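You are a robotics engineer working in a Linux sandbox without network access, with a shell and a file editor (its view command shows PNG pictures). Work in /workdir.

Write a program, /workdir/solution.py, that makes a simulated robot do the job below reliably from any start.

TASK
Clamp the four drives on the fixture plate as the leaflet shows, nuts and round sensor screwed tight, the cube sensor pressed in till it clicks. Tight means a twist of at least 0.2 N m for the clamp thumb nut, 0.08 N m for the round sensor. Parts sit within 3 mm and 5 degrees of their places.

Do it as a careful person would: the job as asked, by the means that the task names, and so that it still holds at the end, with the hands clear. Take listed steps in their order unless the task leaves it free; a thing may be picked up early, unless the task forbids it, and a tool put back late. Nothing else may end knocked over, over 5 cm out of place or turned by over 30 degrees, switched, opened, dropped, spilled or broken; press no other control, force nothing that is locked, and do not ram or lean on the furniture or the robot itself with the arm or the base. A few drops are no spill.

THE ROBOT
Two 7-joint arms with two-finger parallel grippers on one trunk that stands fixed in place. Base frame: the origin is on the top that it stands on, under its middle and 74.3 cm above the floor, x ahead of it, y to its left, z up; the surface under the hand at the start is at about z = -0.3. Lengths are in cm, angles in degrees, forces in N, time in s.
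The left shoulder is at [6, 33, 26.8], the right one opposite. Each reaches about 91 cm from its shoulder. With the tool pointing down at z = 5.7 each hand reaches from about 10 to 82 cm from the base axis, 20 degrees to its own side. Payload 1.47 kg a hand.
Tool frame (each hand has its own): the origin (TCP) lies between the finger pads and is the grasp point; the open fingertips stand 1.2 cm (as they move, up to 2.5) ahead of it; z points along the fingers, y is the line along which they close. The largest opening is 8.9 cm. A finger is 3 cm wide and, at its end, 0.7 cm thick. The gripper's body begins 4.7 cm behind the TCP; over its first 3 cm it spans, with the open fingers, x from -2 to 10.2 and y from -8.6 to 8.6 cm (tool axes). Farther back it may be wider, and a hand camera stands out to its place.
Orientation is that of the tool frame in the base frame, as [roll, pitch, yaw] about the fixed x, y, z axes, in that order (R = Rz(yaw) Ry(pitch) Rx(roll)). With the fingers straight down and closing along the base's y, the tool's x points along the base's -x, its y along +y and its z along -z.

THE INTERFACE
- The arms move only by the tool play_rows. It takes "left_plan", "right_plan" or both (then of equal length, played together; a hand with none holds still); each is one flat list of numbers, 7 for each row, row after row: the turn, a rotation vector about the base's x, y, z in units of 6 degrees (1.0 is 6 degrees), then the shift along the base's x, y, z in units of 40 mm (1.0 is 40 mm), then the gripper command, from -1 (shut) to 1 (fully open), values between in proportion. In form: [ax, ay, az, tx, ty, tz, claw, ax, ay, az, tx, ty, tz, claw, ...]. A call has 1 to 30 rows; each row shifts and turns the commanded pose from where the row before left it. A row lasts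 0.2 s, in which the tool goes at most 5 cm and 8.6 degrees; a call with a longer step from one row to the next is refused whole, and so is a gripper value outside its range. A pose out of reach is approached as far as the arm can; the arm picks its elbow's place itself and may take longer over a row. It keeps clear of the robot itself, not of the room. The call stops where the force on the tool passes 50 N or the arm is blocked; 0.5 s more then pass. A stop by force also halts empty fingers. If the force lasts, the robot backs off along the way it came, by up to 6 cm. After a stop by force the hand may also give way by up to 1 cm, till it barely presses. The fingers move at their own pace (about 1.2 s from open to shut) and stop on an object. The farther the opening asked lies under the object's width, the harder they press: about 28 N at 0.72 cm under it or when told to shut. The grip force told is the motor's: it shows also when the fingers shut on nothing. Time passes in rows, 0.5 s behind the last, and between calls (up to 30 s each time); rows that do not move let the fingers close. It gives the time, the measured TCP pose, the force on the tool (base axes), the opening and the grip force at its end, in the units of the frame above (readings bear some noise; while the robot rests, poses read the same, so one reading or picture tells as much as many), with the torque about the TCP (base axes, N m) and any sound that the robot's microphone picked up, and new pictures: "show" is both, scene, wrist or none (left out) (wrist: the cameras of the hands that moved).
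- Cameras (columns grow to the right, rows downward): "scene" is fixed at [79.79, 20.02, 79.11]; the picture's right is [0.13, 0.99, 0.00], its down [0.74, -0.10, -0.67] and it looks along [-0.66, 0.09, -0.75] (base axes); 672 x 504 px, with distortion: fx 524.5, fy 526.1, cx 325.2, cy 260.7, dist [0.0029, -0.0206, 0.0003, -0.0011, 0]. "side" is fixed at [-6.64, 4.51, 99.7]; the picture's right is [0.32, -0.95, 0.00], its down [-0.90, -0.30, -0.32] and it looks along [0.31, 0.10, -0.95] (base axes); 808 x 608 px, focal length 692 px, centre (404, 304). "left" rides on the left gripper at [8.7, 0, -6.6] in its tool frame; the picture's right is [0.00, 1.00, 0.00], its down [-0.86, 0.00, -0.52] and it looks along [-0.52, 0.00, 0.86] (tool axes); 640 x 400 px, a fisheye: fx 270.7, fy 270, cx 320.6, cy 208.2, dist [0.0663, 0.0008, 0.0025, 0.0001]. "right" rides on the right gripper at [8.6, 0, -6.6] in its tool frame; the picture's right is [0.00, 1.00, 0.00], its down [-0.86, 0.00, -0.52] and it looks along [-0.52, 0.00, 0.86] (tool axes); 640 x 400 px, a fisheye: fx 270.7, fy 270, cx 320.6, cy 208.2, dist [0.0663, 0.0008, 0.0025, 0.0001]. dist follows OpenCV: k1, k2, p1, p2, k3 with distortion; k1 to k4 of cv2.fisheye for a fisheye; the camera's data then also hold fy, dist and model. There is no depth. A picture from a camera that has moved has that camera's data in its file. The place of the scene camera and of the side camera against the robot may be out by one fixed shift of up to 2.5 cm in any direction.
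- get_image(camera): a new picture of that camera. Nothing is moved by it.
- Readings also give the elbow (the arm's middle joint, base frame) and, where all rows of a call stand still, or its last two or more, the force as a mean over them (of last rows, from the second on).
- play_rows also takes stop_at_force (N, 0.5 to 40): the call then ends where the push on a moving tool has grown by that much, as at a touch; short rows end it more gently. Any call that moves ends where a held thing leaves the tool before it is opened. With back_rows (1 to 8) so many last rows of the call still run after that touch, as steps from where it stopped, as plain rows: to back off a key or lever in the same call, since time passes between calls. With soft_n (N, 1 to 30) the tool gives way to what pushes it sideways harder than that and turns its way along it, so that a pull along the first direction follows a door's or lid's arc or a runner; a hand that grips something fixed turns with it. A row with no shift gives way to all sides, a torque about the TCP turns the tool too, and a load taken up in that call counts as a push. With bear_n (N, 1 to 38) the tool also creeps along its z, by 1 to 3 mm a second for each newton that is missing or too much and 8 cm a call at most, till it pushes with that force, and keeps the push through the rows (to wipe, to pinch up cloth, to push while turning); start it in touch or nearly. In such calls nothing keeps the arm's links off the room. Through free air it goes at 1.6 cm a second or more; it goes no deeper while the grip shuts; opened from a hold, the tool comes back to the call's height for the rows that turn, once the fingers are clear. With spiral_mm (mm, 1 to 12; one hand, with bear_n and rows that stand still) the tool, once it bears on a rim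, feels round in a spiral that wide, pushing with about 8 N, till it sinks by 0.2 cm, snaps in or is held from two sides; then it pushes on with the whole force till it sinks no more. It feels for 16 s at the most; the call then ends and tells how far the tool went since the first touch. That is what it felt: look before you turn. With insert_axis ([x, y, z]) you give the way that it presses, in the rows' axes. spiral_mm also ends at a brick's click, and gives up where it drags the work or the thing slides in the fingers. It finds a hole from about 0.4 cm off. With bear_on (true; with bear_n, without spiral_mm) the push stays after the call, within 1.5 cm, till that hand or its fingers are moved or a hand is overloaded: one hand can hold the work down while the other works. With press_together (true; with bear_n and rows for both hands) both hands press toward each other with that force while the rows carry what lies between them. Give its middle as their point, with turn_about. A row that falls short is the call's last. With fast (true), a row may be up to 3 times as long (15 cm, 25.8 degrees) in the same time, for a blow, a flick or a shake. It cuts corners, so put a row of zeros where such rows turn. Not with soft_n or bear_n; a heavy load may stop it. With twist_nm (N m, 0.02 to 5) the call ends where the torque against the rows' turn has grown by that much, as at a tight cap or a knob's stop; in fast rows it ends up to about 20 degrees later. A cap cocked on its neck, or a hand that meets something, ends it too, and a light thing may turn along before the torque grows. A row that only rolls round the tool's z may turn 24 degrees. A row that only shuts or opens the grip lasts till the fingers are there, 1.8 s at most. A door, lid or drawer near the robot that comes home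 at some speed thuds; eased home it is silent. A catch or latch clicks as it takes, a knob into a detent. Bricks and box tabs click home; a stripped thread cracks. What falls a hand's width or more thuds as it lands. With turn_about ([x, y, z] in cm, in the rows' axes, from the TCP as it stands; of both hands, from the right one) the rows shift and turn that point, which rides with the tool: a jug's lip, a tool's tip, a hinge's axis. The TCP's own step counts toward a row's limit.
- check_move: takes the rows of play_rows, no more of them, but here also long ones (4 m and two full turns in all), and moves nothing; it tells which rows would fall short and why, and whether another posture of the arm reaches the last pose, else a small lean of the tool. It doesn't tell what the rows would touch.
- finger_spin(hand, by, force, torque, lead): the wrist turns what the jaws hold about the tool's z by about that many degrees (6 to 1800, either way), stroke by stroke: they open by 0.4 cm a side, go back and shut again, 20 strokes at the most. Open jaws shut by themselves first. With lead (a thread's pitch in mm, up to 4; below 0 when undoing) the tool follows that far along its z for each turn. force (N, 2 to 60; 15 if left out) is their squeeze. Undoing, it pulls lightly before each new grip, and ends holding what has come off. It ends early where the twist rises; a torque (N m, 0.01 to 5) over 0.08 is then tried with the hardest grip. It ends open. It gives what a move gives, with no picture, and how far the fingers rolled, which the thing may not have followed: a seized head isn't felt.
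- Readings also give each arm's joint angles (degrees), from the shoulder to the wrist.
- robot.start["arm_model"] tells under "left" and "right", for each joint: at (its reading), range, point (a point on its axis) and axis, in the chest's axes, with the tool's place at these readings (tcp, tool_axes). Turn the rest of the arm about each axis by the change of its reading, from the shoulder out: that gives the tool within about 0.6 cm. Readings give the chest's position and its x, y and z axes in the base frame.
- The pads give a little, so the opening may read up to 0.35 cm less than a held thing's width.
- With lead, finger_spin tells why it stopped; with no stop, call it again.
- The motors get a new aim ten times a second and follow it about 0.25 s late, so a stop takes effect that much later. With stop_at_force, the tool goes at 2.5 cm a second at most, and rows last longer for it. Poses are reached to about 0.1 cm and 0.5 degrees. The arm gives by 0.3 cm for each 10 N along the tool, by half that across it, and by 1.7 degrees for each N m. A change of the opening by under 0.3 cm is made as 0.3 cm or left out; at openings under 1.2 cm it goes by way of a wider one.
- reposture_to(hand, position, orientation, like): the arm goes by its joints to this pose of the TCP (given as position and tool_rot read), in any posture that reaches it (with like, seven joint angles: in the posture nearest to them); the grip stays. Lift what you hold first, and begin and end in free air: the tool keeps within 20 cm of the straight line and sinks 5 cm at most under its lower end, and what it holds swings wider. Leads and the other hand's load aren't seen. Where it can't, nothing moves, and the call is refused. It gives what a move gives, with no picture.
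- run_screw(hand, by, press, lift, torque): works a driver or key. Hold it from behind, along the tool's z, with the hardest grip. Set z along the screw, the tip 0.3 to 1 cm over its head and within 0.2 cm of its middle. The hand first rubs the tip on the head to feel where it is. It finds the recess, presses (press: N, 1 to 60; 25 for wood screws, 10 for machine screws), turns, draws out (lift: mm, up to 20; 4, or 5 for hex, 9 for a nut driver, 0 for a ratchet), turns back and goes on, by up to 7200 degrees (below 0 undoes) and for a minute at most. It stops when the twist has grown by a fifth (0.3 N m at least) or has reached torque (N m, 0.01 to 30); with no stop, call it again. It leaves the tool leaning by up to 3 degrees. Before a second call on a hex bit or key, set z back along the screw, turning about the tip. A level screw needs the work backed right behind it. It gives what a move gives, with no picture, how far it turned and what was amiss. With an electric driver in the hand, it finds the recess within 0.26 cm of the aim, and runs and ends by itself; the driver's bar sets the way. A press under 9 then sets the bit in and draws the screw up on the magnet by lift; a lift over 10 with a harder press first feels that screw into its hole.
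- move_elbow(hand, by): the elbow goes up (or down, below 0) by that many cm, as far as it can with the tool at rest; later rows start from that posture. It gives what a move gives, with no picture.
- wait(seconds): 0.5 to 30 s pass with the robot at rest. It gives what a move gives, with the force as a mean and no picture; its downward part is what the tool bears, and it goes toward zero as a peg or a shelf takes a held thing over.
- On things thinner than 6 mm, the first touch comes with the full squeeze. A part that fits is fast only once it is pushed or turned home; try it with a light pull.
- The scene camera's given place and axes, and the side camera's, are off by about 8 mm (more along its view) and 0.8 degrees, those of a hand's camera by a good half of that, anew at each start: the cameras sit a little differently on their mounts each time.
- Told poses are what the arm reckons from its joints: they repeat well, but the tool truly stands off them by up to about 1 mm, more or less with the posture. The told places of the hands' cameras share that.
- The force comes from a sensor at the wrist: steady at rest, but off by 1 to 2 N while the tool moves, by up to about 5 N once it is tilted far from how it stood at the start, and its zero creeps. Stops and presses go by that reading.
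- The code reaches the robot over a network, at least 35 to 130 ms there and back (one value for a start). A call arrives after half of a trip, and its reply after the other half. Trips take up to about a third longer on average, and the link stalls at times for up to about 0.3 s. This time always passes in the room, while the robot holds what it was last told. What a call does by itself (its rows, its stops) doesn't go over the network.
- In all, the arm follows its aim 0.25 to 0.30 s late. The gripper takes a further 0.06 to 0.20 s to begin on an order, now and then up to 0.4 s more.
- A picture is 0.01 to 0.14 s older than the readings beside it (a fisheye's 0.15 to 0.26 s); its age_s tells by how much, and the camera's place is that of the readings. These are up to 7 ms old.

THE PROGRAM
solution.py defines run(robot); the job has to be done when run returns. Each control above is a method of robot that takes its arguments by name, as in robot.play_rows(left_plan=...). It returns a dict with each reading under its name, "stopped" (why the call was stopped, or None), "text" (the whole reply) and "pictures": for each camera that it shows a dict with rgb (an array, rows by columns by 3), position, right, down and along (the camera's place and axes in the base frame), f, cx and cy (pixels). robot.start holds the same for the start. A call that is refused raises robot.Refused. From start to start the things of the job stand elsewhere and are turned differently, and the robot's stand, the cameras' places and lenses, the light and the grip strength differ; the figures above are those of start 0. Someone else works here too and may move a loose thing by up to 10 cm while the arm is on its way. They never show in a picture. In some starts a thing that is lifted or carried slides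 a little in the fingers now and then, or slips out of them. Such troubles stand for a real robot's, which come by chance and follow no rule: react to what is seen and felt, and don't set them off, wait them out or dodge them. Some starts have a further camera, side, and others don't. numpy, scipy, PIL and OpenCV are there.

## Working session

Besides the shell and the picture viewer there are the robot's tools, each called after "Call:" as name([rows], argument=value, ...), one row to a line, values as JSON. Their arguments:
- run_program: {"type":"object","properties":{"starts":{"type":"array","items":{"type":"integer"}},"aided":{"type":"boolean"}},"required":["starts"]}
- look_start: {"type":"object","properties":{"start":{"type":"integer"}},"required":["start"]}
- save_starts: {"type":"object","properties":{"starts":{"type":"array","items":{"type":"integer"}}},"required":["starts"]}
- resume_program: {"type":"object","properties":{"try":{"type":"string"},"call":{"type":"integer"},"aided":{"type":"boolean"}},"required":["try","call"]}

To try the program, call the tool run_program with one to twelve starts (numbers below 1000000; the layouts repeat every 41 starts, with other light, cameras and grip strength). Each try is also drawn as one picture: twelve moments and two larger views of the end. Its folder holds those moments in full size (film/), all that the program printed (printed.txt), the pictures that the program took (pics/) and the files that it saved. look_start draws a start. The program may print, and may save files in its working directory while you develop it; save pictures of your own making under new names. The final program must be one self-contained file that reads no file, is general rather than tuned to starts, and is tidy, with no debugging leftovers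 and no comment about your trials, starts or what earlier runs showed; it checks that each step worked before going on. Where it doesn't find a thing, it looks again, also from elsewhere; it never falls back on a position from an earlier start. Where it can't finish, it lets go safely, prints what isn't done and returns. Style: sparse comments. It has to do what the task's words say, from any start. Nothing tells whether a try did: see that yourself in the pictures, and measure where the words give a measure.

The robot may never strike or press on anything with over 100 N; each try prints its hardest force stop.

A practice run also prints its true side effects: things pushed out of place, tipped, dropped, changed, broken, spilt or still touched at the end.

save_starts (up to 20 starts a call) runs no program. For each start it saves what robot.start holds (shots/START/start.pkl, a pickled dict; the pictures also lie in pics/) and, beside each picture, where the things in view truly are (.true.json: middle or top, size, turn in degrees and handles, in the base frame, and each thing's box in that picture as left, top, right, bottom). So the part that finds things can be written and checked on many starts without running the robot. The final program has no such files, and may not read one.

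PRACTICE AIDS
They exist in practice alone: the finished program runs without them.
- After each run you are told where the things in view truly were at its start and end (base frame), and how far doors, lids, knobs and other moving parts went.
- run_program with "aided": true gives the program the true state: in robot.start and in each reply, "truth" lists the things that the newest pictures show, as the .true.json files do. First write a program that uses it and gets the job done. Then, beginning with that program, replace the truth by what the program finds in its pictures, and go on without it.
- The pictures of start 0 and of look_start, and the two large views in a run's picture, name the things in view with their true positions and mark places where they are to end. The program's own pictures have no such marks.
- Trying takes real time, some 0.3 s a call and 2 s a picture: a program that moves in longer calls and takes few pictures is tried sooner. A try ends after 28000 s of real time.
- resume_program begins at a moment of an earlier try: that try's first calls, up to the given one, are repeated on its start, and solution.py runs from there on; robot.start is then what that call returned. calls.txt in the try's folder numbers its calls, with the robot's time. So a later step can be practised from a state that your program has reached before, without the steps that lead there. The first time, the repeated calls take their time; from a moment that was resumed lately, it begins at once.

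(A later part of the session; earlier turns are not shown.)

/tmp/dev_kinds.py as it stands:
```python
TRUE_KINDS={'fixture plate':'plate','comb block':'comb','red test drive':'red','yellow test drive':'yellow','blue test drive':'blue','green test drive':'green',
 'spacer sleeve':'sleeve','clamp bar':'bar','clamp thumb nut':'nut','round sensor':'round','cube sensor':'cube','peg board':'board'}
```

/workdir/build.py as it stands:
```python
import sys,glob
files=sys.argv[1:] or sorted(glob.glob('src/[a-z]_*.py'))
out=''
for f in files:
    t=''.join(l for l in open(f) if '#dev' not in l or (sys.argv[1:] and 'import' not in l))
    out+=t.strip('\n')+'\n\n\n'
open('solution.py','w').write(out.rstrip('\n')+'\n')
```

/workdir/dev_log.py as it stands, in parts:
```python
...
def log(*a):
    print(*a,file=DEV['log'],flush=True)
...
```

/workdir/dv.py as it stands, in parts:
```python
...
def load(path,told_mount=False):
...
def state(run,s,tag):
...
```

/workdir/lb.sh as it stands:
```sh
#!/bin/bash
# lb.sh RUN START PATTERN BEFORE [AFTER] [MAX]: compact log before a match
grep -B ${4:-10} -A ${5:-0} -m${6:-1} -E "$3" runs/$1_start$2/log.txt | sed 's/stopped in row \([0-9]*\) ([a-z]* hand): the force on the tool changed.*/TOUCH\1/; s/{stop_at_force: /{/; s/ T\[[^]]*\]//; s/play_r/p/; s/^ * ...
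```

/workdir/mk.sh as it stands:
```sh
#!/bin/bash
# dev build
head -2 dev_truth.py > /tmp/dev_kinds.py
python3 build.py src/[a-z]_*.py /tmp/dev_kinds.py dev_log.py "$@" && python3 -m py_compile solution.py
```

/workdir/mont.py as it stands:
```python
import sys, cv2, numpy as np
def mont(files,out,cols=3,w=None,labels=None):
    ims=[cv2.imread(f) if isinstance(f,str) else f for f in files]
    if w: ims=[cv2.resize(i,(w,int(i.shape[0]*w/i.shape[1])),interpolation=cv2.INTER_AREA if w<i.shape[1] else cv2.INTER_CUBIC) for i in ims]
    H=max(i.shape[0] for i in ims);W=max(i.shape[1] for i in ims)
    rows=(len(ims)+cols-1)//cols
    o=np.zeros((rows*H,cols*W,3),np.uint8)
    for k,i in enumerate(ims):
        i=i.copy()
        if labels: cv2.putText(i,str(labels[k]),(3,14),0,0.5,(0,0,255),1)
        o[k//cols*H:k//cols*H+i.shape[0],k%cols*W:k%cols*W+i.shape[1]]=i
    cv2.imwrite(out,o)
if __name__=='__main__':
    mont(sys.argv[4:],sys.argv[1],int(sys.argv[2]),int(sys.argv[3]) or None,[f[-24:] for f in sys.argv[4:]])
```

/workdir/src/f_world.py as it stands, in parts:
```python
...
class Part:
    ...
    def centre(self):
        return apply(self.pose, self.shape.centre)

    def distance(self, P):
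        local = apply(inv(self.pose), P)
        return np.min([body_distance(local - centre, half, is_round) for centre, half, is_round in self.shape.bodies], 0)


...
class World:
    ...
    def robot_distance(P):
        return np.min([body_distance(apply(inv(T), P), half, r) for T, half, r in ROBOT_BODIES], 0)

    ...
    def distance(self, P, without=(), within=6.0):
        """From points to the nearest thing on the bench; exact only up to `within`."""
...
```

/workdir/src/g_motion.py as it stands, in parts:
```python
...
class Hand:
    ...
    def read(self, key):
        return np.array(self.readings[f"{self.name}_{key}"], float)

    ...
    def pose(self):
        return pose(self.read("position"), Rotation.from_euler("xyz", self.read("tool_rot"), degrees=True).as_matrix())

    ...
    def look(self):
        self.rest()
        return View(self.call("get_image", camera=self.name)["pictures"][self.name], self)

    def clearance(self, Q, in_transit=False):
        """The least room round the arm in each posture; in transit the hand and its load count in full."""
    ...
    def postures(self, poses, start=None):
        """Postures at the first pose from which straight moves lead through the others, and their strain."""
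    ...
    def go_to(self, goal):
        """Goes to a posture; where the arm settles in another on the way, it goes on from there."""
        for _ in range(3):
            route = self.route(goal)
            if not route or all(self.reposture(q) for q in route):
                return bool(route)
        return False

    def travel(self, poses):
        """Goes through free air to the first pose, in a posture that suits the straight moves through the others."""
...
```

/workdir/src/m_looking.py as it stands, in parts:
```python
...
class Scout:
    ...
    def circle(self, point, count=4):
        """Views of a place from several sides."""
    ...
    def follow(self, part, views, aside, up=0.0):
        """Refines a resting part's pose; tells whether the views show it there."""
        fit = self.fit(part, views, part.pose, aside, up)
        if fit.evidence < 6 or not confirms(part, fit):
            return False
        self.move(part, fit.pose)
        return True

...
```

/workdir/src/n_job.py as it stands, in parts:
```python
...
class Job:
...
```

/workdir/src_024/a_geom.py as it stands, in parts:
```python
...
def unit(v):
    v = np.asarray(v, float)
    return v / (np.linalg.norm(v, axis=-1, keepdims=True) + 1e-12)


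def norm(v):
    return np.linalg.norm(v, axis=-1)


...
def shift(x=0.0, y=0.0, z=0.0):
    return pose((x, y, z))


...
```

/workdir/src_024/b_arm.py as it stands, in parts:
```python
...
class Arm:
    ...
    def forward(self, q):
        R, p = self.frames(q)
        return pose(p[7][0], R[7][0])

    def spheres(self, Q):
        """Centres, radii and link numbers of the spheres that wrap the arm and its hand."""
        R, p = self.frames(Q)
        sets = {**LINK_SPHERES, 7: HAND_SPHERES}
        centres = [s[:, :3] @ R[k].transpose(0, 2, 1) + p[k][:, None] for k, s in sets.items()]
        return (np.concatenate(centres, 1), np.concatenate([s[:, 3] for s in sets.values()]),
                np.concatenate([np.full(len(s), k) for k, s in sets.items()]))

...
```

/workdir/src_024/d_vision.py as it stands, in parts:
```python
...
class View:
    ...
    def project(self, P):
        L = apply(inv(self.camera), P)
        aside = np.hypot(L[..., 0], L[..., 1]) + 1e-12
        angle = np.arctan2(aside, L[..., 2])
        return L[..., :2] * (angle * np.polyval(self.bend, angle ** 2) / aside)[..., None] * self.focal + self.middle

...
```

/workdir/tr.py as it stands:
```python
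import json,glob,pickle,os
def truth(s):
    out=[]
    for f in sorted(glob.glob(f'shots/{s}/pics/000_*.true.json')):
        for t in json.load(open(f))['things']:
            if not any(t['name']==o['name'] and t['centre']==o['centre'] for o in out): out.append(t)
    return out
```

```bash
cd /workdir && ./lb.sh 025 12 "something is in the way" 9 2 1 220; grep -h "^TROUBLE" runs/02[45]_start*/log.txt | sed 's/first //; s/second //; s/red \|yellow \|green \|blue //' | sort | uniq -c | sort -rn; grep -h -B2 "comb is not seen in its seat\|did not stay" runs/02[45]_start*/log.txt | grep "fit" | cut -c1-140
```

```text
#74 130.2 l p1  p[16.59,-15.95,2.98] r[-179.8,35.7,28.4] F[0.2,0.5,0.3] w1.6/28.0  
#75 132.0 l p6 {38} p[16.61,-15.93,5.55] r[-179.8,35.7,28.4] F[0.1,0.7,0.0] w1.6/28.3  
#76 134.2 l p8  p[16.63,-15.92,16.93] r[-179.8,35.7,28.5] F[0.0,0.9,-0.4] w1.6/27.4  
#77 135.5 l repost  p[16.98,-18.3,21.82] r[164.7,25.0,17.0] w1.6/27.6 q[70,2,0,122,36,46,67] d6 
REFUSED reposture_to it found no way there; nothing moved [ 25.  10.  42. 159. -24. -41.   0.] [ 15.6 -14.5  16.5]
#78 137.3 l repost  p[25.8,-16.08,14.28] r[157.1,-22.0,-23.8] w1.6/27.5 q[50,6,18,140,8,3,32] d3 
#79 139.0 l repost  p[15.58,-14.48,16.51] r[180.0,-56.1,-90.2] w1.6/28.0 q[26,9,41,159,-25,-41,1] d1 
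load v18 close e0.33 n59 wide e0.33  by [0. 0. 0.] 0.0 off[-0.01  0.01  0.05] yaw-67.1 tilt0.0/1
#83 144.6 l p27 {5.0} p[15.49,-14.72,8.12] r[-179.8,-56.5,-90.6] F[-0.2,0.8,1.4] w1.6/28.1  the left forearm leant on something, up to 60 N | hardest press of base, trunk or arm so far: 46 N | stops so far: 1 | stopped i
TROUBLE something is in the way of the round sensor
#84 146.8 l p6  p[15.71,-14.58,16.45] r[-179.6,-56.4,-90.6] F[-0.2,0.9,1.0] w1.6/27.3  the left forearm leant on something, up to 11 N | hardest press of base, trunk or arm so far: 46 N | stops so far: 1
REFUSED reposture_to it found no way there; nothing moved [ 23.   7.  46. 121.  34.  47.  73.] [ 17.8 -18.2  20.8]
     25 TROUBLE the drive is not seen in its seat
      8 TROUBLE the comb is no longer where it was
      5 TROUBLE the comb is not seen in its seat
      3 TROUBLE the thumb nut is no longer where it was
      3 TROUBLE the round sensor is no longer where it was
      3 TROUBLE the right arm cannot leave the work
      3 TROUBLE the cube sensor slipped out of the fingers
      2 TROUBLE the sleeve is no longer where it was
      2 TROUBLE the round sensor slipped out of the fingers
      2 TROUBLE the fixture plate is no longer where it was
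      2 TROUBLE the fingers did not close on the cube sensor
      1 TROUBLE the round sensor did not stay as it was set down
      1 TROUBLE the right arm finds no way to [  9. -10.  17.]
      1 TROUBLE the left arm finds no way to [16. 23. 18.]
      1 TROUBLE the left arm cannot leave the work
      1 TROUBLE the comb slipped out of the fingers
      1 TROUBLE the comb does not go into its seat
      1 TROUBLE the clamp bar slipped out of the fingers
      1 TROUBLE the clamp bar is no longer where it was
      1 TROUBLE the clamp bar does not go into its seat
      1 TROUBLE something is in the way of the round sensor
  fit v30 first comb 1 0.1 e0.61 p0.99 s0.60 n213 moved [0.12 0.08 0.3 ] off[0.14 0.07 0.22] yaw0.1 tilt1.0/0
  fit v45 second comb 1 0.1 e0.74 p0.94 s0.70 n213 moved [-0.18  0.    0.35] off[-0.21  0.1   0.27] yaw-0.3 tilt1.6/0
  fit v20 round sensor 1 0.1 e0.15 p0.19 s0.03 n42 moved [-0.06  0.1   0.01] off[-0.46  0.2  -0.08] yaw69.4 tilt4.9/0
  fit v25 first comb 1 0.1 e0.61 p0.96 s0.59 n208 moved [-0.13 -0.11  0.37] off[-0.05 -0.08  0.19] yaw-0.7 tilt1.2/0
  fit v43 second comb 1 0.1 e0.68 p0.96 s0.65 n214 moved [-0.19  0.01  0.39] off[-0.16  0.03  0.23] yaw0.3 tilt2.2/0
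  fit v40 first comb 1 0.1 e0.58 p0.97 s0.57 n225 moved [-0.06 -0.2   0.31] off[-0.05 -0.03  0.26] yaw0.3 tilt1.0/0
```

```bash
cd /workdir && grep -l "leant\|hardest press" runs/0*_start*/log.txt; grep -n "leant" runs/025_start12/log.txt | cut -c1-900; cat runs/025_start12/printed.txt | tail; ls runs/025_start12/film; cat src/b_arm.py
```

```text
runs/025_start12/log.txt
84:   #83 144.6 l play_r27 {stop_at_force: 5.0} p[15.49,-14.72,8.12] r[-179.8,-56.5,-90.6] F[-0.2,0.8,1.4] T[0.15,-0.04,0.0] w1.6/28.1  the left forearm leant on something, up to 60 N | hardest press of base, trunk or arm so far: 46 N | stops so far: 1 | stopped in row 20 (left hand): the arm was blocked; the commanded pose is now the measured one
86:   #84 146.8 l play_r6  p[15.71,-14.58,16.45] r[-179.6,-56.4,-90.6] F[-0.2,0.9,1.0] T[0.09,-0.04,-0.01] w1.6/27.3  the left forearm leant on something, up to 11 N | hardest press of base, trunk or arm so far: 46 N | stops so far: 1
Trying again: something is in the way of the round sensor.
Trying again: the first comb is not seen in its seat.
The fixture is built.
00_0s.png
01_37s.png
02_93s.png
03_132s.png
04_192s.png
05_266s.png
06_433s.png
07_601s.png
08_784s.png
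09_990s.png
10_1197s.png
11_1346s.png
from a_geom import *  #dev


# ---------------------------------------------------------------- arm model

def spin(axis, angles):
    """Rotation matrices about a coordinate axis (1 is y, 2 is z)."""
    c, s = np.cos(angles), np.sin(angles)
    R = np.zeros(np.shape(angles) + (3, 3))
    i, j = (axis + 1) % 3, (axis + 2) % 3
    R[..., axis, axis], R[..., i, i], R[..., j, j], R[..., j, i], R[..., i, j] = 1, c, c, s, -s
    return R


def beads(a, b, radius, count):
    return np.c_[np.linspace(a, b, count), np.full(count, radius)]


# Spheres (x, y, z, radius) that wrap each link, from its joint, with all joints at zero.
LINK_SPHERES = {
    0: beads((0, 0, 0), (0, -3, 0), 5.6, 2),
    1: np.r_[beads((0, -7, 0), (0, -7, 9), 5.3, 3), beads((0, -3, 12), (0, 0, 16), 5.3, 2)],
    2: np.r_[beads((0, 0, -8), (3, 0, -2), 5.0, 2), beads((5.25, 0, 0), (5.25, 3, 0), 5.0, 2)],
    3: np.r_[beads((0, 7, 0), (-6, 6, 8), 4.7, 3), beads((-7.75, 1, 10), (-7.75, 0, 15), 4.7, 2)],
    4: np.r_[beads((0, 0, -15), (0, -2, -11), 4.4, 2), beads((0, -6, -7), (0, -6, 0), 3.9, 3)],
    5: np.r_[beads((0, 0, 0), (-7.6, 0, -0.5), 4.7, 3), beads((-7.6, 0, 3), (-7.6, 0, 8), 4.4, 2)],
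}
HAND_SPHERES = np.array([[0, 0, -13, 4.8], [0, 2, -8.5, 4.0], [0, -2, -8.5, 4.0], [8.7, 0, -8.2, 2.6],
                         [-4.4, 0, -10.2, 2.7], [0, 6, -5.5, 2.6], [0, -6, -5.5, 2.6], [0, 0, -0.5, 3.3]])
# Folded further, the forearm comes too near the shoulder.
MOST_ELBOW = 175.0


class Arm:
    """Forward and inverse kinematics of one arm, from the model that the robot tells."""

    def __init__(self, model, chest):
        P, A = np.array(model["point"], float), unit(model["axis"])
        tool = pose(model["tcp"], np.array(model["tool_axes"]).T)
        for i, angle in enumerate(model["at"]):
            back = about(P[i], turn(A[i], -angle))
            P[i + 1:], A[i + 1:], tool = apply(back, P[i + 1:]), A[i + 1:] @ back[:3, :3].T, back @ tool
        self.axis = np.abs(A).argmax(1)
        self.sign = np.sign(A[np.arange(7), self.axis])
        self.shoulder = P[0] + chest
        self.offsets = np.diff(np.r_[P, [tool[:3, 3]]], axis=0) * [1, 0, 1]
        self.tool = np.round(tool[:3, :3])
        self.low, self.high = np.array(model["range"], float).T
        self.high[3] = min(self.high[3], MOST_ELBOW)

    def frames(self, Q):
        Q = np.radians(np.atleast_2d(Q)) * self.sign
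        R, p = np.eye(3), np.tile(self.shoulder, (len(Q), 1))
        turns, points = [], [p]
        for i in range(7):
            R = R @ spin(self.axis[i], Q[:, i])
            p = p + R @ self.offsets[i]
            turns.append(R)
            points.append(p)
        return turns + [R @ self.tool], points

    def forward(self, q):
        R, p = self.frames(q)
        return pose(p[7][0], R[7][0])

    def spheres(self, Q):
        """Centres, radii and link numbers of the spheres that wrap the arm and its hand."""
        R, p = self.frames(Q)
        sets = {**LINK_SPHERES, 7: HAND_SPHERES}
        centres = [s[:, :3] @ R[k].transpose(0, 2, 1) + p[k][:, None] for k, s in sets.items()]
        return (np.concatenate(centres, 1), np.concatenate([s[:, 3] for s in sets.values()]),
                np.concatenate([np.full(len(s), k) for k, s in sets.items()]))

    def slack(self, Q):
        return np.minimum(Q - self.low, self.high - Q)

    def solve(self, T, step=6.0):
        """All postures that reach a pose, sampled along the last joint."""
        q7 = np.tile(np.radians(np.arange(self.low[6] + 1, self.high[6], step)), 4)
        side, flip = (np.repeat(v, len(q7) // 4) for v in ([1, 1, -1, -1], [1, -1, 1, -1]))
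        R7 = T[:3, :3] @ self.tool.T
        R6 = R7 @ spin(2, -q7)
        reach = T[:3, 3] - R7 @ self.offsets[6] - R6 @ self.offsets[5] - self.shoulder
        upper, fore = self.offsets[1] + self.offsets[2], self.offsets[3]
        with np.errstate(invalid="ignore"):
            bend = np.arccos(((reach ** 2).sum(1) - upper @ upper - fore @ fore) / (2 * norm(upper) * norm(fore)))
            q4 = bend + np.arctan2(upper[0], upper[2]) - np.arctan2(fore[0], fore[2])
            a = upper @ spin(1, q4) + fore
            b = np.einsum("nji,nj->ni", R6, reach)
            q6 = side * np.arccos(a[:, 2] / np.hypot(b[:, 0], b[:, 2])) - np.arctan2(b[:, 0], b[:, 2])
            b = np.einsum("nij,nj->ni", spin(1, q6), b)
            q5 = np.arctan2(a[:, 1], a[:, 0]) - np.arctan2(b[:, 1], b[:, 0])
            R3 = R6 @ spin(1, -q6) @ spin(2, -q5) @ spin(1, -q4)
            q2 = flip * np.arccos(R3[:, 2, 2])
        q1 = np.arctan2(flip * R3[:, 1, 2], flip * R3[:, 0, 2])
        q3 = np.arctan2(flip * R3[:, 2, 1], -flip * R3[:, 2, 0])
        Q = np.degrees(np.c_[q1, q2, q3, q4, q5, q6, q7]) * self.sign
        Q = wrap(Q[np.isfinite(Q).all(1)])
        return Q[self.slack(Q).min(1) > 0]

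    def follow(self, Q, T, rounds=3):
        """The nearest postures that reach a pose close by."""
        Q = np.array(np.atleast_2d(Q), float)
        for _ in range(rounds):
            R, p = self.frames(Q)
            axes = np.stack([R[i][:, :, self.axis[i]] * self.sign[i] for i in range(7)], 1)
            J = np.concatenate([np.cross(axes, p[7][:, None] - np.stack(p[:7], 1)) / 30, axes], 2)
            miss = np.c_[(T[:3, 3] - p[7]) / 30, Rotation.from_matrix(T[:3, :3] @ R[7].transpose(0, 2, 1)).as_rotvec()]
            Q += np.degrees(J @ np.linalg.solve(J.transpose(0, 2, 1) @ J + 1e-4 * np.eye(6), miss[..., None]))[..., 0]
        return Q, norm(miss) < 0.01
```

```bash
cd /workdir && export OMP_NUM_THREADS=1 && cat > t44.py <<'E'
from dv import *
J,W,st=state('025',12,'round sensor')
h=[x for x in J.hands if x.name=='left'][0]
_,_,V=load('runs/025_start12',True)
q=V[18].d['q']['left'];print(q)
for z in np.arange(16.5,2,-1.4):
    T=pose([15.49,-14.72,z],Rotation.from_euler('xyz',[-179.8,-56.5,-90.6],degrees=True).as_matrix())
    q,ok=h.arm.follow(q,T);C,r,l=h.arm.spheres(q);d=W.robot_distance(C[0])-r;d[l<2]=99;e=W.distance(C[0])-r;e[l>5]=99
    print('%.1f'%z,q.round(),h.clearance(q).round(1),'robot',d.min().round(1),l[d.argmin()],C[0,d.argmin()].round(1),'things',e.min().round(1),l[e.argmin()],C[0,e.argmin()].round(1))
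    if abs(z-8.1)<.1: print(np.c_[C[0],r,l].round(1)[l<6])
for p in W.parts: print(p.name,p.centre.round(1))
E
python3 t44.py; sed -n 87,100p runs/025_start12/log.txt | cut -c1-200
```

```text
[ 25.7   9.2  40.8 158.7 -25.2 -40.6   0.7]
16.5 [[ 26.  10.  41. 158. -25. -41.  -0.]] [4.5] robot 8.1 7 [15.6 -3.8 18.5] things 34.5 3 [20.5 20.9 48. ]
15.1 [[ 28.  14.  40. 158. -20. -43.  -6.]] [4.7] robot 7.2 7 [15.6 -3.8 17.1] things 33.7 3 [21.4 19.9 46.7]
13.7 [[ 30.  18.  38. 158. -17. -46. -10.]] [5.] robot 6.4 7 [13.5 -7.6 18.4] things 32.9 3 [22.3 18.9 45.3]
12.3 [[ 32.  22.  37. 158. -15. -48. -14.]] [5.4] robot 5.5 7 [13.5 -7.6 17. ] things 32.2 3 [23.2 17.9 43.8]
10.9 [[ 34.  26.  36. 157. -14. -50. -17.]] [1.3] robot 4.8 7 [13.5 -7.6 15.6] things 1.3 5 [13.5  9.9 18.5]
9.5 [[ 36.  29.  34. 156. -13. -53. -19.]] [1.3] robot 4.2 7 [13.5 -7.6 14.2] things 1.3 5 [13.2  9.8 17.1]
8.1 [[ 37.  33.  33. 155. -12. -55. -21.]] [1.3] robot 3.8 7 [13.5 -7.6 12.8] things 1.3 5 [12.9  9.8 15.8]
[[ 6.  33.  26.8  5.6  0. ]
 [ 4.2 30.6 26.8  5.6  0. ]
 [ 1.8 27.4 26.8  5.3  1. ]
 [ 3.7 25.9 30.6  5.3  1. ]
 [ 5.7 24.5 34.4  5.3  1. ]
 [ 9.4 26.7 36.9  5.3  1. ]
 [12.9 27.8 40.2  5.3  1. ]
 [15.2 26.  44.7  5.   2. ]
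 [18.6 21.5 48.3  5.   2. ]
 [20.  18.9 49.   5.   2. ]
 [22.6 20.1 48.1  5.   2. ]
 [26.  21.7 46.9  4.7  3. ]
 [25.6 18.5 43.1  4.7  3. ]
 [25.2 15.3 39.2  4.7  3. ]
 [20.9 11.6 38.6  4.7  3. ]
 [18.6 10.9 34.2  4.7  3. ]
 [17.3 10.7 30.1  4.4  4. ]
 [14.3 10.  26.9  4.4  4. ]
 [ 9.4  9.  24.3  3.9  4. ]
 [ 8.3  8.8 21.   3.9  4. ]
 [ 7.3  8.6 17.6  3.9  4. ]
 [12.9  9.8 15.8  4.7  5. ]
 [14.3  8.  18.9  4.7  5. ]
 [15.6  6.3 22.   4.7  5. ]
 [15.6  3.4 20.1  4.4  5. ]
 [15.6 -0.8 17.3  4.4  5. ]]
6.7 [[ 38.  37.  32. 154. -12. -57. -23.]] [1.3] robot 3.6 7 [15.6 -3.9 13.9] things 1.3 5 [12.7  9.7 14.5]
5.3 [[ 39.  40.  30. 153. -12. -59. -25.]] [1.3] robot 2.9 4 [ 7.   8.3 15.3] things 1.3 5 [12.5  9.7 13.2]
3.9 [[ 40.  43.  29. 152. -12. -60. -26.]] [1.3] robot 2.2 4 [ 6.9  8.2 14. ] things 1.3 5 [12.3  9.6 11.8]
2.5 [[ 41.  47.  28. 150. -13. -62. -28.]] [1.3] robot 1.6 4 [ 6.8  8.1 12.8] things 1.3 5 [12.1  9.6 10.5]
fixture plate [25.7 14.9  5.4]
round sensor [ 13.3 -15.5   0.7]
first comb [47.1  2.6  1.2]
second comb [49.3 24.3  1.2]
red drive [31.9 29.4  3.8]
yellow drive [32.1 34.6  3.8]
blue drive [31.8 26.8  3.8]
green drive [32.  32.   3.8]
first sleeve [29.4 -0.2  4. ]
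second sleeve [31.2 -5.5  4. ]
clamp bar [41.2 14.9  0.5]
first thumb nut [21.6 -0.6  1.3]
second thumb nut [44.6 -6.3  0.7]
cube sensor [49.2 14.7  0.5]
rack [31.9 30.7  0.9]
board [24.4 -4.8  0. ]
   REFUSED reposture_to it found no way there; nothing moved [ 23.   7.  46. 121.  34.  47.  73.] [ 17.8 -18.2  20.8]
   #85 148.7 l repost  p[25.74,-16.42,14.24] r[153.6,-18.6,-20.2] F[-0.5,0.5,0.6] T[0.0,-0.06,0.0] w1.6/28.1 q[23,8,45,140,5,3,36] d1 hardest press of base, trunk or arm so far: 46 N | stops so far: 1
   #86 150.6 l repost  p[17.82,-18.24,20.86] r[170.1,30.2,24.6] F[0.1,0.7,0.1] T[-0.05,-0.05,0.02] w1.6/27.7 q[27,6,42,121,35,48,73] d4 hardest press of base, trunk or arm so far: 46 N | stops so far:
   #87 151.5 l repost  p[16.57,-15.91,16.81] r[-179.8,35.5,28.6] F[0.7,0.5,-0.2] T[-0.04,0.02,0.0] w1.6/27.6 q[22,13,45,122,34,52,72] d0 hardest press of base, trunk or arm so far: 46 N | stops so far
   #89 152.7 l wait  p[16.55,-15.94,16.84] r[-179.9,35.4,28.5] F[0.3,0.2,-0.1] T[0.0,-0.03,-0.01] w1.6/27.8  hardest press of base, trunk or arm so far: 46 N | stops so far: 1
  load v19 close e0.37 n61 wide e0.36  by [0. 0. 0.] 0.0 off[ 0.07 -0.02  0.09] yaw6.4 tilt91.5/93
   #91 158.8 l play_r27 {stop_at_force: 5.0} p[16.54,-15.92,3.9] r[-179.9,35.4,28.5] F[0.2,0.7,0.0] T[-0.06,-0.05,0.04] w1.6/27.8  hardest press of base, trunk or arm so far: 46 N | stops so far: 1
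   #92 159.9 l wait  p[16.55,-15.94,3.91] r[-179.9,35.4,28.5] F[0.2,0.6,-0.2] T[-0.06,-0.03,0.03] w1.6/27.9  hardest press of base, trunk or arm so far: 46 N | stops so far: 1
  load v20 close e0.35 n58 wide e0.35  by [0. 0. 0.] 0.0 off[ 0.07 -0.02  0.06] yaw6.4 tilt91.5/93
  offer [ 16.59 -15.93   2.97]
   #94 160.8 l play_r1 {stop_at_force: 8} p[16.55,-15.93,3.91] r[-179.9,35.4,28.5] F[0.1,0.4,-0.1] T[-0.03,-0.06,0.03] w1.6/27.7  hardest press of base, trunk or arm so far: 46 N | stops so far: 1
   #95 162.5 l play_r5 {stop_at_force: 4} p[16.56,-15.95,2.96] r[-179.9,35.5,28.5] F[0.5,0.9,0.8] T[-0.07,-0.03,0.03] w1.55/27.7  hardest press of base, trunk or arm so far: 46 N | stops so far: 1 | s
  offered [-0.03 -0.02 -0.01]
   #96 163.7 l play_r1  p[16.55,-15.95,2.96] r[-179.9,35.5,28.5] F[0.1,0.7,0.2] T[-0.07,-0.04,0.04] w3.04/0.0  hardest press of base, trunk or arm so far: 46 N | stops so far: 1
```

View /workdir/runs/025_start12/film/03_132s.png

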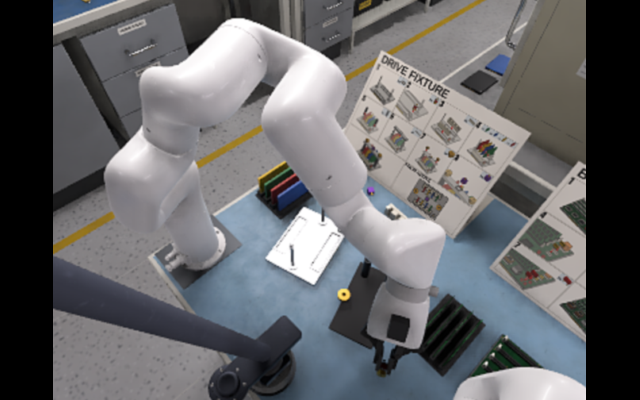

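```bash
cd /workdir && sed -n 80,86p runs/025_start12/calls.txt | cut -c1-200; cat > solution.py <<'E'
def run(robot):
    print(robot.start['text'])
    for c in ('scene','side','left'):
        try: robot.get_image(camera=c)
        except Exception as e: print(e)
E
```

```text
80 139.0 s check_move
81 140.1 s wait
82 140.2 s get_image
83 144.6 s play_rows
84 146.8 s play_rows
85 148.7 s reposture_to
86 150.6 s reposture_to
```

Call:
resume_program(try="025_start12", call=83, aided=true)

```text
start 12: the program ran to its end; ended at 145 s after 3 calls; force stops 0; side effects: fx control is still touched; fx base is still touched; picture: runs/026_start12/film.png
truly, at the start (base frame, cm): fixture plate middle [25.6, 14.9, 5.4], turned 15.0 degrees; comb block middle [49.2, 24.3, 1.3], turned 100.0 degrees; comb block middle [47.0, 2.5, 1.3], turned 84.0 degrees; red test drive middle [31.8, 29.4, 3.9], turned -92.0 degrees; yellow test drive middle [32.0, 34.6, 3.9], turned -92.0 degrees; blue test drive middle [31.7, 26.8, 3.9], turned -92.0 degrees; green test drive middle [31.9, 32.0, 3.9], turned -92.0 degrees; spacer sleeve middle [29.3, -0.2, 4.1], turned -71.0 degrees; spacer sleeve middle [31.1, -5.5, 4.1], turned -71.0 degrees; clamp bar middle [41.1, 14.9, 0.6], turned -87.0 degrees; clamp thumb nut middle [44.5, -6.3, 0.8], turned 69.0 degrees; clamp thumb nut middle [21.6, -0.6, 1.4], turned 169.0 degrees; round sensor middle [13.3, -15.5, 0.7], turned -6.0 degrees; cube sensor middle [49.2, 14.8, 0.6], turned -124.0 degrees; drive fixture leaflet middle [62.9, 11.4, 13.1], turned -92.0 degrees; peg board middle [24.4, -4.8, 0.9], turned -71.0 degrees
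truly, at the end (base frame, cm): fixture plate middle [25.6, 14.9, 5.4], turned 15.0 degrees; comb block middle [49.2, 24.3, 1.3], turned 100.0 degrees; comb block middle [47.0, 2.5, 1.3], turned 84.0 degrees; red test drive middle [31.8, 29.4, 3.9], turned -92.0 degrees; yellow test drive middle [32.0, 34.6, 3.9], turned -92.0 degrees; blue test drive middle [31.7, 26.8, 3.9], turned -92.0 degrees; green test drive middle [31.9, 32.0, 3.9], turned -92.0 degrees; spacer sleeve middle [29.3, -0.2, 4.1], turned -71.0 degrees; spacer sleeve middle [31.1, -5.5, 4.1], turned -71.0 degrees; clamp bar middle [41.1, 14.9, 0.6], turned -87.0 degrees; clamp thumb nut middle [44.5, -6.3, 0.8], turned 69.0 degrees; clamp thumb nut middle [21.6, -0.6, 1.4], turned 169.0 degrees; round sensor middle [15.5, -17.0, 6.7], turned 67.0 degrees; cube sensor middle [49.2, 14.8, 0.6], turned -124.0 degrees; peg board middle [24.4, -4.8, 0.9], turned -71.0 degrees; memory strip middle [31.7, -17.8, 2.0], turned -2.0 degrees
time_s: 144.6
left_position: [15.5, -14.7, 7.91]
left_tool_rot: [-179.8, -56.2, -90.3]
left_wrist_force: [0.1, 0.9, 1.1]
left_wrist_torque: [0.1, -0.02, -0.04]
left_gripper_width: 1.6
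left_gripper_force: 28.2
left_joint angles: [38.3, 32.7, 31.7, 155.3, -11.9, -54.8, -20.7]
left_elbow: [19.72, 18.69, 48.98]
right_position: [14.54, -80.81, 41.38]
right_tool_rot: [173.0, -1.3, -179.7]
right_wrist_force: [0.1, -0.3, 0.2]
right_wrist_torque: [0.03, 0.01, -0.01]
right_gripper_width: 8.88
right_gripper_force: 0.1
right_joint angles: [-76.7, 12.1, -3.8, 69.8, 0.7, 105.2, 99.4]
right_elbow: [8.3, -44.1, 54.31]
left joints allow a turn about the tool's z of: [220.0, -300.0]
the left forearm leant on something, up to 44 N
chest position: [0.0, 0.0, 26.81]
chest axes: [[1.0, 0.0, 0.0], [0.0, 1.0, 0.0], [0.0, 0.0, 1.0]]
stops so far: 1
stopped in row 20 (left hand): the arm was blocked; the commanded pose is now the measured one
```

```bash
cd /workdir && export OMP_NUM_THREADS=1 && ls runs/026_start12/pics runs/026_start12/film | tail -32 && cat > t45.py <<'E'
from dv import *
import json
J,W,st=state('025',12,'round sensor')
h=[x for x in J.hands if x.name=='left'][0]
q=[38.3, 32.7, 31.7, 155.3, -11.9, -54.8, -20.7]
ims=[]
for cam in ('scene','side'):
    fs=sorted(glob.glob(f'runs/026_start12/pics/*{cam}.png'))
    if not fs: continue
    f=fs[-1];im=cv2.imread(f);c=json.load(open(f[:-3]+'json'));im=cv2.resize(im,None,fx=2,fy=2,interpolation=cv2.INTER_CUBIC);raw=im.copy()
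    C,r,l=h.arm.spheres(q);L=(C[0]-c['position'])@np.c_[c['right'],c['down'],c['along']]
    U=2*(L[:,:2]/L[:,2:]*c['f']+[c['cx'],c['cy']])
    for u,rr,z,k in zip(U,r,L[:,2],l): cv2.circle(im,tuple(u.astype(int).tolist()),int(2*rr/z*c['f']),[(255,0,0),(0,160,0),(255,0,255),(200,200,0),(0,0,255),(0,140,255),0,(0,255,255)][k],1,cv2.LINE_AA)
    m=U[l==4].mean(0).astype(int);ims+=[cv2.getRectSubPix(a,(700,600),tuple(m.tolist())) for a in (raw,im)]
cv2.imwrite('/tmp/a.png',np.vstack([np.hstack(ims[i:i+2]) for i in range(0,len(ims),2)]))
E
python3 t45.py
```

```text
runs/026_start12/film:
00_0s.png
01_13s.png
02_26s.png
03_37s.png
04_48s.png
05_81s.png
06_87s.png
07_98s.png
08_111s.png
09_125s.png
10_140s.png
11_145s.png

runs/026_start12/pics:
104_scene.json
104_scene.png
105_side.json
105_side.png
106_left.json
106_left.png
```

View /tmp/a.png

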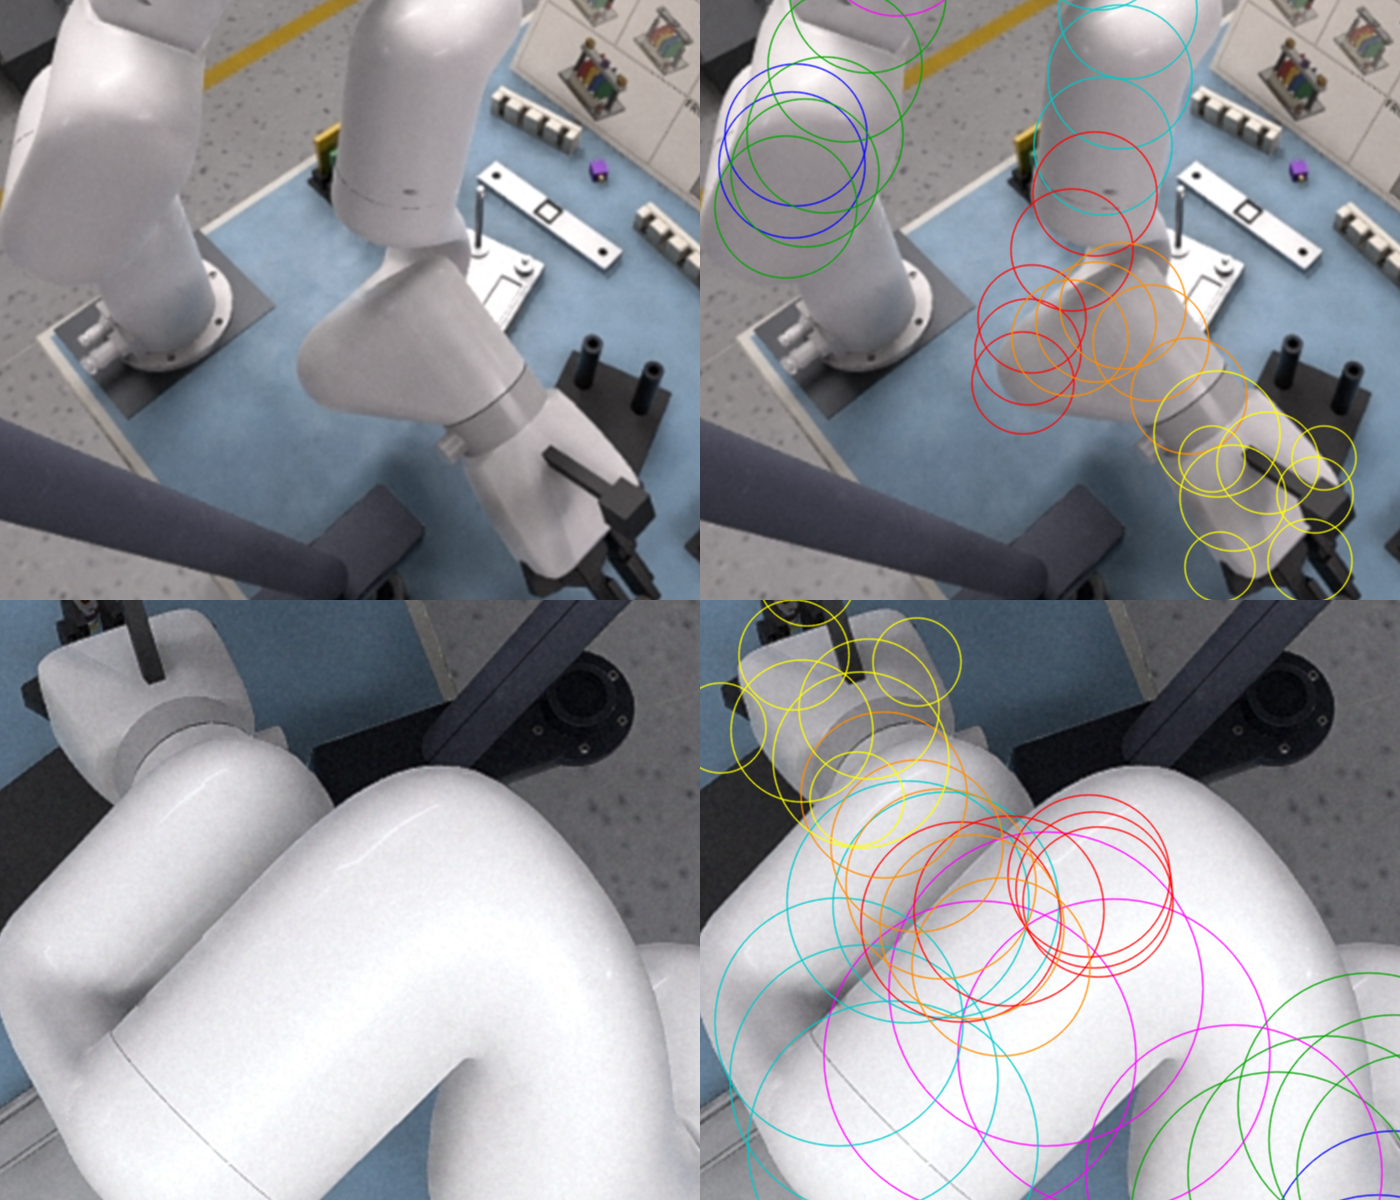

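```bash
cd /workdir && export OMP_NUM_THREADS=1 && cat > exp_arm.py <<'E'
def _exp(robot):
    J=Job(robot);L,R=J.hands;J.world.leaflets=J.world.leaflets+8
    z=unit((-.08,1,0));x=Z;look=unit(z*.86+x*.52);x2=unit(x*.86-z*.52)
    T=pose((20,-19,44),np.c_[x2,np.cross(look,x2),look])@shift(-8.6,0,6.5)
    R.travel([T])
    for q in ([0,-25,0,35,0,0,0],[0,-25,0,35,90,0,0],[0,-25,0,35,-90,0,0],[78,-40,0,20,0,20,0],[-100,-10,0,40,0,0,0],[0,0,-90,45,0,0,0],[-90,0,90,45,90,-50,0],[0,-25,0,110,90,0,0]):
        log(q,L.go_to(np.array(q,float)));R.look()
_run=_exp
E
./mk.sh exp_arm.py
```

```text
(no output)
```

Call:
run_program(starts=[0], aided=true)

```text
start 0: the program ran to its end; ended at 12 s after 14 calls; force stops 0; side effects: none; picture: runs/027_start0/film.png
truly, at the start (base frame, cm): fixture plate middle [14.3, 13.6, 5.4], turned -83.0 degrees; comb block middle [40.9, 31.6, 1.2], turned -66.0 degrees; comb block middle [37.2, 11.9, 1.2], turned 130.0 degrees; red test drive middle [24.6, 34.4, 3.8], turned -82.0 degrees; yellow test drive middle [23.9, 39.5, 3.8], turned -82.0 degrees; blue test drive middle [24.9, 31.8, 3.8], turned -82.0 degrees; green test drive middle [24.2, 37.0, 3.8], turned -82.0 degrees; spacer sleeve middle [37.0, 3.1, 4.0], turned -85.0 degrees; spacer sleeve middle [37.6, -2.4, 4.0], turned -85.0 degrees; clamp bar middle [35.3, 27.1, 0.6], turned -85.0 degrees; clamp thumb nut middle [17.2, -0.3, 0.7], turned 52.0 degrees; clamp thumb nut middle [37.0, -7.1, 0.7], turned 153.0 degrees; round sensor middle [29.1, 25.9, 0.6], turned 59.0 degrees; cube sensor middle [47.5, -3.0, 0.5], turned -179.0 degrees; peg board middle [31.1, -0.2, 0.8], turned -85.0 degrees; memory strip middle [32.3, -12.6, 1.9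], turned 5.0 degrees
truly, at the end (base frame, cm): fixture plate middle [14.3, 13.6, 5.4], turned -83.0 degrees; comb block middle [40.9, 31.6, 1.2], turned -66.0 degrees; comb block middle [37.2, 11.9, 1.2], turned 130.0 degrees; red test drive middle [24.6, 34.4, 3.8], turned -82.0 degrees; yellow test drive middle [23.9, 39.5, 3.8], turned -82.0 degrees; blue test drive middle [24.9, 31.8, 3.8], turned -82.0 degrees; green test drive middle [24.2, 37.0, 3.8], turned -82.0 degrees; spacer sleeve middle [37.0, 3.1, 4.0], turned -85.0 degrees; spacer sleeve middle [37.6, -2.4, 4.0], turned -85.0 degrees; clamp bar middle [35.3, 27.1, 0.6], turned -85.0 degrees; clamp thumb nut middle [17.2, -0.3, 0.7], turned 52.0 degrees; clamp thumb nut middle [37.0, -7.1, 0.7], turned 153.0 degrees; round sensor middle [29.1, 25.9, 0.6], turned 59.0 degrees; cube sensor middle [47.5, -3.0, 0.5], turned -179.0 degrees; memory strip middle [32.3, -12.6, 1.9], turned 5.0 degrees; peg board middle [31.1, -0.2, 0.8], turned -85.0 degrees
CRASH NoWay('the right arm finds no way to [19. -9. 40.]')
```

```bash
cd /workdir && export OMP_NUM_THREADS=1 && cat > /tmp/t.py <<'E'
import sys;sys.path.insert(0,'.')
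from dv import *
J=Job(Rb);L,R=J.hands;J.world.leaflets=J.world.leaflets+8
for p,z in (((20,-12,44),(-.08,1,0)),((30,-15,44),(-.3,1,0)),((28,-12,40),(-.25,1,0)),((35,-15,44),(-.4,1,0))):
  for x in (Z,-Z):
    z=unit(z);look=unit(z*.86+x*.52);x2=unit(x*.86-z*.52)
    T=pose(p,np.c_[x2,np.cross(look,x2),look])@shift(-8.6,0,6.5);Q,s=R.postures([T]);print(p,x,len(Q),s.min(initial=99),len(Q) and Q[s.argmin()].round())
for q in ([0,-25,0,35,0,0,0],[0,-25,0,35,90,0,0],[78,-40,0,20,0,20,0],[-100,-10,0,40,0,0,0],[0,0,-90,45,0,0,0],[-90,0,90,45,90,-50,0],[0,-25,0,110,90,0,0]): print(q,L.arm.forward(q)[:3,3].round(),L.clearance(np.array([q]),True).round(1))
E
python3 /tmp/t.py
```

```text
(20, -12, 44) [0. 0. 1.] 2 10.969149554479438 [-39.  47.  76. 171. -67. -81. -24.]
(20, -12, 44) [-0. -0. -1.] 30 0.09020325718866645 [ 80. -64. -18. 146.  14.  44. 144.]
(30, -15, 44) [0. 0. 1.] 28 2.892736075749317 [-46.  49.  67. 148. -96. -78.  12.]
(30, -15, 44) [-0. -0. -1.] 30 0.3035702500892744 [ 75. -52. -33. 132.  26.  64. 114.]
(28, -12, 40) [0. 0. 1.] 12 4.664015996514227 [ -78.   82.   96.  163.   72.   42. -150.]
(28, -12, 40) [-0. -0. -1.] 30 0.2752351391839445 [ 75. -53. -29. 141.  29.  53. 114.]
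(35, -15, 44) [0. 0. 1.] 30 2.292679712599962 [ -77.   91.   98.  152.   48.   44. -120.]
(35, -15, 44) [-0. -0. -1.] 30 0.3914165666948528 [ 46. -30. -23. 120.  48.  85.  90.]
[0, -25, 0, 35, 0, 0, 0] [ -7.  33. 116.] [7.1]
[0, -25, 0, 35, 90, 0, 0] [  1.  41. 115.] [12.3]
[78, -40, 0, 20, 0, 20, 0] [ -3.  74. 107.] [15.3]
[-100, -10, 0, 40, 0, 0, 0] [  3.  49. 115.] [11.2]
[0, 0, -90, 45, 0, 0, 0] [  6.  69. 109.] [19.7]
[-90, 0, 90, 45, 90, -50, 0] [37. 57. 93.] [15.6]
[0, -25, 0, 110, 90, 0, 0] [56. 41. 68.] [1.3]
```

```bash
cd /workdir && export OMP_NUM_THREADS=1 && cat > exp_arm.py <<'E'
QS=([0,-25,0,150,0,20,0],[0,-25,0,150,90,0,0],[0,-25,0,150,-90,0,0],[88,-40,0,170,0,70,0],[-92,0,0,150,0,0,0],[0,0,90,140,0,20,0],[-90,0,90,140,90,-50,0],[-90,0,90,150,-180,-30,0],[0,-30,0,60,90,0,0])
def _exp(robot):
    J=Job(robot);L,R=J.hands;J.world.leaflets=J.world.leaflets+8
    z=unit((-.2,1,0));x=-Z;look=unit(z*.86+x*.52);x2=unit(x*.86-z*.52)
    T=pose((28,-14,42),np.c_[x2,np.cross(look,x2),look])@shift(-8.6,0,6.5)
    R.travel([T])
    for q in QS:
        log(q,L.clearance(np.array([q]),True)>1 and L.go_to(np.array(q,float)));R.look()
_run=_exp
E
cat > /tmp/t.py <<'E'
import sys;sys.path.insert(0,'.')
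from dv import *
exec(open('exp_arm.py').read())
J=Job(Rb);L,R=J.hands;J.world.leaflets=J.world.leaflets+8;R.readings['right_joint angles']=[75,-53,-29,141,29,53,114]
print(L.arm.low,L.arm.high)
for q in QS: print(q,L.arm.forward(q)[:3,3].round(),L.clearance(np.array([q]),True).round(1))
E
python3 /tmp/t.py
```

```text
[-175. -116. -175.   -3. -175.  -95. -175.] [175. 118. 175. 175. 175. 178. 175.]
[0, -25, 0, 150, 0, 20, 0] [51. 33. 26.] [4.]
[0, -25, 0, 150, 90, 0, 0] [51. 41. 28.] [4.1]
[0, -25, 0, 150, -90, 0, 0] [51. 25. 28.] [4.1]
[88, -40, 0, 170, 0, 70, 0] [ 7. 18. 11.] [-3.8]
[-92, 0, 0, 150, 0, 0, 0] [ 4. 81. 13.] [-1.9]
[0, 0, 90, 140, 0, 20, 0] [  6. -16.  14.] [-0.3]
[-90, 0, 90, 140, 90, -50, 0] [46. 57. 27.] [8.]
[-90, 0, 90, 150, -180, -30, 0] [27. 33.  6.] [-8.9]
[0, -30, 0, 60, 90, 0, 0] [ 19.  41. 110.] [12.3]
```

```bash
cd /workdir && export OMP_NUM_THREADS=1 && sed -i '1s/.*/QS=([0,-25,0,150,0,20,0],[0,-25,0,150,90,0,0],[0,-25,0,150,-90,0,0],[0,-25,0,150,90,90,0],[-100,-30,0,150,0,0,0],[-100,0,100,140,90,-50,0],[80,0,-80,120,0,0,0],[80,-50,0,130,0,60,0],[0,0,80,100,0,70,0])/' exp_arm.py && python3 /tmp/t.py && ./mk.sh exp_arm.py
```

```text
[-175. -116. -175.   -3. -175.  -95. -175.] [175. 118. 175. 175. 175. 178. 175.]
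[0, -25, 0, 150, 0, 20, 0] [51. 33. 26.] [4.]
[0, -25, 0, 150, 90, 0, 0] [51. 41. 28.] [4.1]
[0, -25, 0, 150, -90, 0, 0] [51. 25. 28.] [4.1]
[0, -25, 0, 150, 90, 90, 0] [37.  8. 38.] [7.6]
[-100, -30, 0, 150, 0, 0, 0] [-2. 81. 39.] [10.]
[-100, 0, 100, 140, 90, -50, 0] [46. 57. 27.] [8.1]
[80, 0, -80, 120, 0, 0, 0] [70. 33. 40.] [-10.5]
[80, -50, 0, 130, 0, 60, 0] [12. -1. 49.] [0.6]
[0, 0, 80, 100, 0, 70, 0] [ 15. -18.  35.] [-1.2]
```

Call:
run_program(starts=[0], aided=true)

```text
start 0: the program ran to its end; ended at 53 s after 33 calls; force stops 0; side effects: none; picture: runs/028_start0/film.png
truly, at the start (base frame, cm): fixture plate middle [14.3, 13.6, 5.4], turned -83.0 degrees; comb block middle [40.9, 31.6, 1.2], turned -66.0 degrees; comb block middle [37.2, 11.9, 1.2], turned 130.0 degrees; red test drive middle [24.6, 34.4, 3.8], turned -82.0 degrees; yellow test drive middle [23.9, 39.5, 3.8], turned -82.0 degrees; blue test drive middle [24.9, 31.8, 3.8], turned -82.0 degrees; green test drive middle [24.2, 37.0, 3.8], turned -82.0 degrees; spacer sleeve middle [37.0, 3.1, 4.0], turned -85.0 degrees; spacer sleeve middle [37.6, -2.4, 4.0], turned -85.0 degrees; clamp bar middle [35.3, 27.1, 0.6], turned -85.0 degrees; clamp thumb nut middle [17.2, -0.3, 0.7], turned 52.0 degrees; clamp thumb nut middle [37.0, -7.1, 0.7], turned 153.0 degrees; round sensor middle [29.1, 25.9, 0.6], turned 59.0 degrees; cube sensor middle [47.5, -3.0, 0.5], turned -179.0 degrees; peg board middle [31.1, -0.2, 0.8], turned -85.0 degrees; memory strip middle [32.3, -12.6, 1.9], turned 5.0 degrees
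truly, at the end (base frame, cm): fixture plate middle [14.3, 13.6, 5.4], turned -83.0 degrees; comb block middle [40.9, 31.6, 1.2], turned -66.0 degrees; comb block middle [37.2, 11.9, 1.2], turned 130.0 degrees; red test drive middle [24.6, 34.4, 3.8], turned -82.0 degrees; yellow test drive middle [23.9, 39.5, 3.8], turned -82.0 degrees; blue test drive middle [24.9, 31.8, 3.8], turned -82.0 degrees; green test drive middle [24.2, 37.0, 3.8], turned -82.0 degrees; spacer sleeve middle [37.0, 3.1, 4.0], turned -85.0 degrees; spacer sleeve middle [37.6, -2.4, 4.0], turned -85.0 degrees; clamp bar middle [35.3, 27.1, 0.6], turned -85.0 degrees; clamp thumb nut middle [17.2, -0.3, 0.7], turned 52.0 degrees; clamp thumb nut middle [37.0, -7.1, 0.7], turned 153.0 degrees; round sensor middle [29.1, 25.9, 0.6], turned 59.0 degrees; cube sensor middle [47.5, -3.0, 0.5], turned -179.0 degrees
```

```bash
cd /workdir && export OMP_NUM_THREADS=1 && cat > t46.py <<'E'
from dv import *
W,H,V=load('runs/028_start0');_,H0,_=load('runs/022_start0',True);H['right'].mount=H0['right'].mount
arm=H['left'].arm;ims=[]
for i in map(int,sys.argv[2:]):
    v=V[i];q=v.d['q']['left'];C,r,l=arm.spheres(q);C=C[0]
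    sel=np.isin(l,eval(sys.argv[1]));mid=(C[sel].min(0)+C[sel].max(0))/2;z=unit(mid-v.eye);x=unit(np.cross(z,Z));A=np.c_[x,np.cross(z,x),z]
    L=(C-v.eye)@A;S=520;f=S/2/((np.abs(L[:,:2]).max(1)+r+5)/L[:,2])[sel].max()
    g=np.stack(np.meshgrid(np.arange(S)-S/2,np.arange(S)-S/2),-1)/f;P=v.eye+50*np.dstack([g,np.ones((S,S))])@A.T
    im=cv2.remap(v.rgb[...,::-1].copy(),np.float32(v.project(P)),None,cv2.INTER_CUBIC)
    for k in set(l):
        m=np.zeros((S,S),np.uint8)
        for u,rr in zip(L[l==k],r[l==k]): cv2.circle(m,tuple((u[:2]/u[2]*f+S/2).astype(int).tolist()),int(rr/u[2]*f*norm(u)/u[2]),1,-1)
        cv2.drawContours(im,cv2.findContours(m,cv2.RETR_EXTERNAL,cv2.CHAIN_APPROX_NONE)[0],-1,[(255,0,0),(0,160,0),(255,0,255),(200,200,0),(0,0,255),(0,140,255),0,(0,255,255)][k],1)
    ims.append(im)
cv2.imwrite('/tmp/a.png',np.vstack([np.hstack(ims[i:i+3]) for i in range(0,len(ims),3)]))
E
python3 t46.py 2,3,4,5,7 0 1 2 3 4 5
```

```text
(no output)
```

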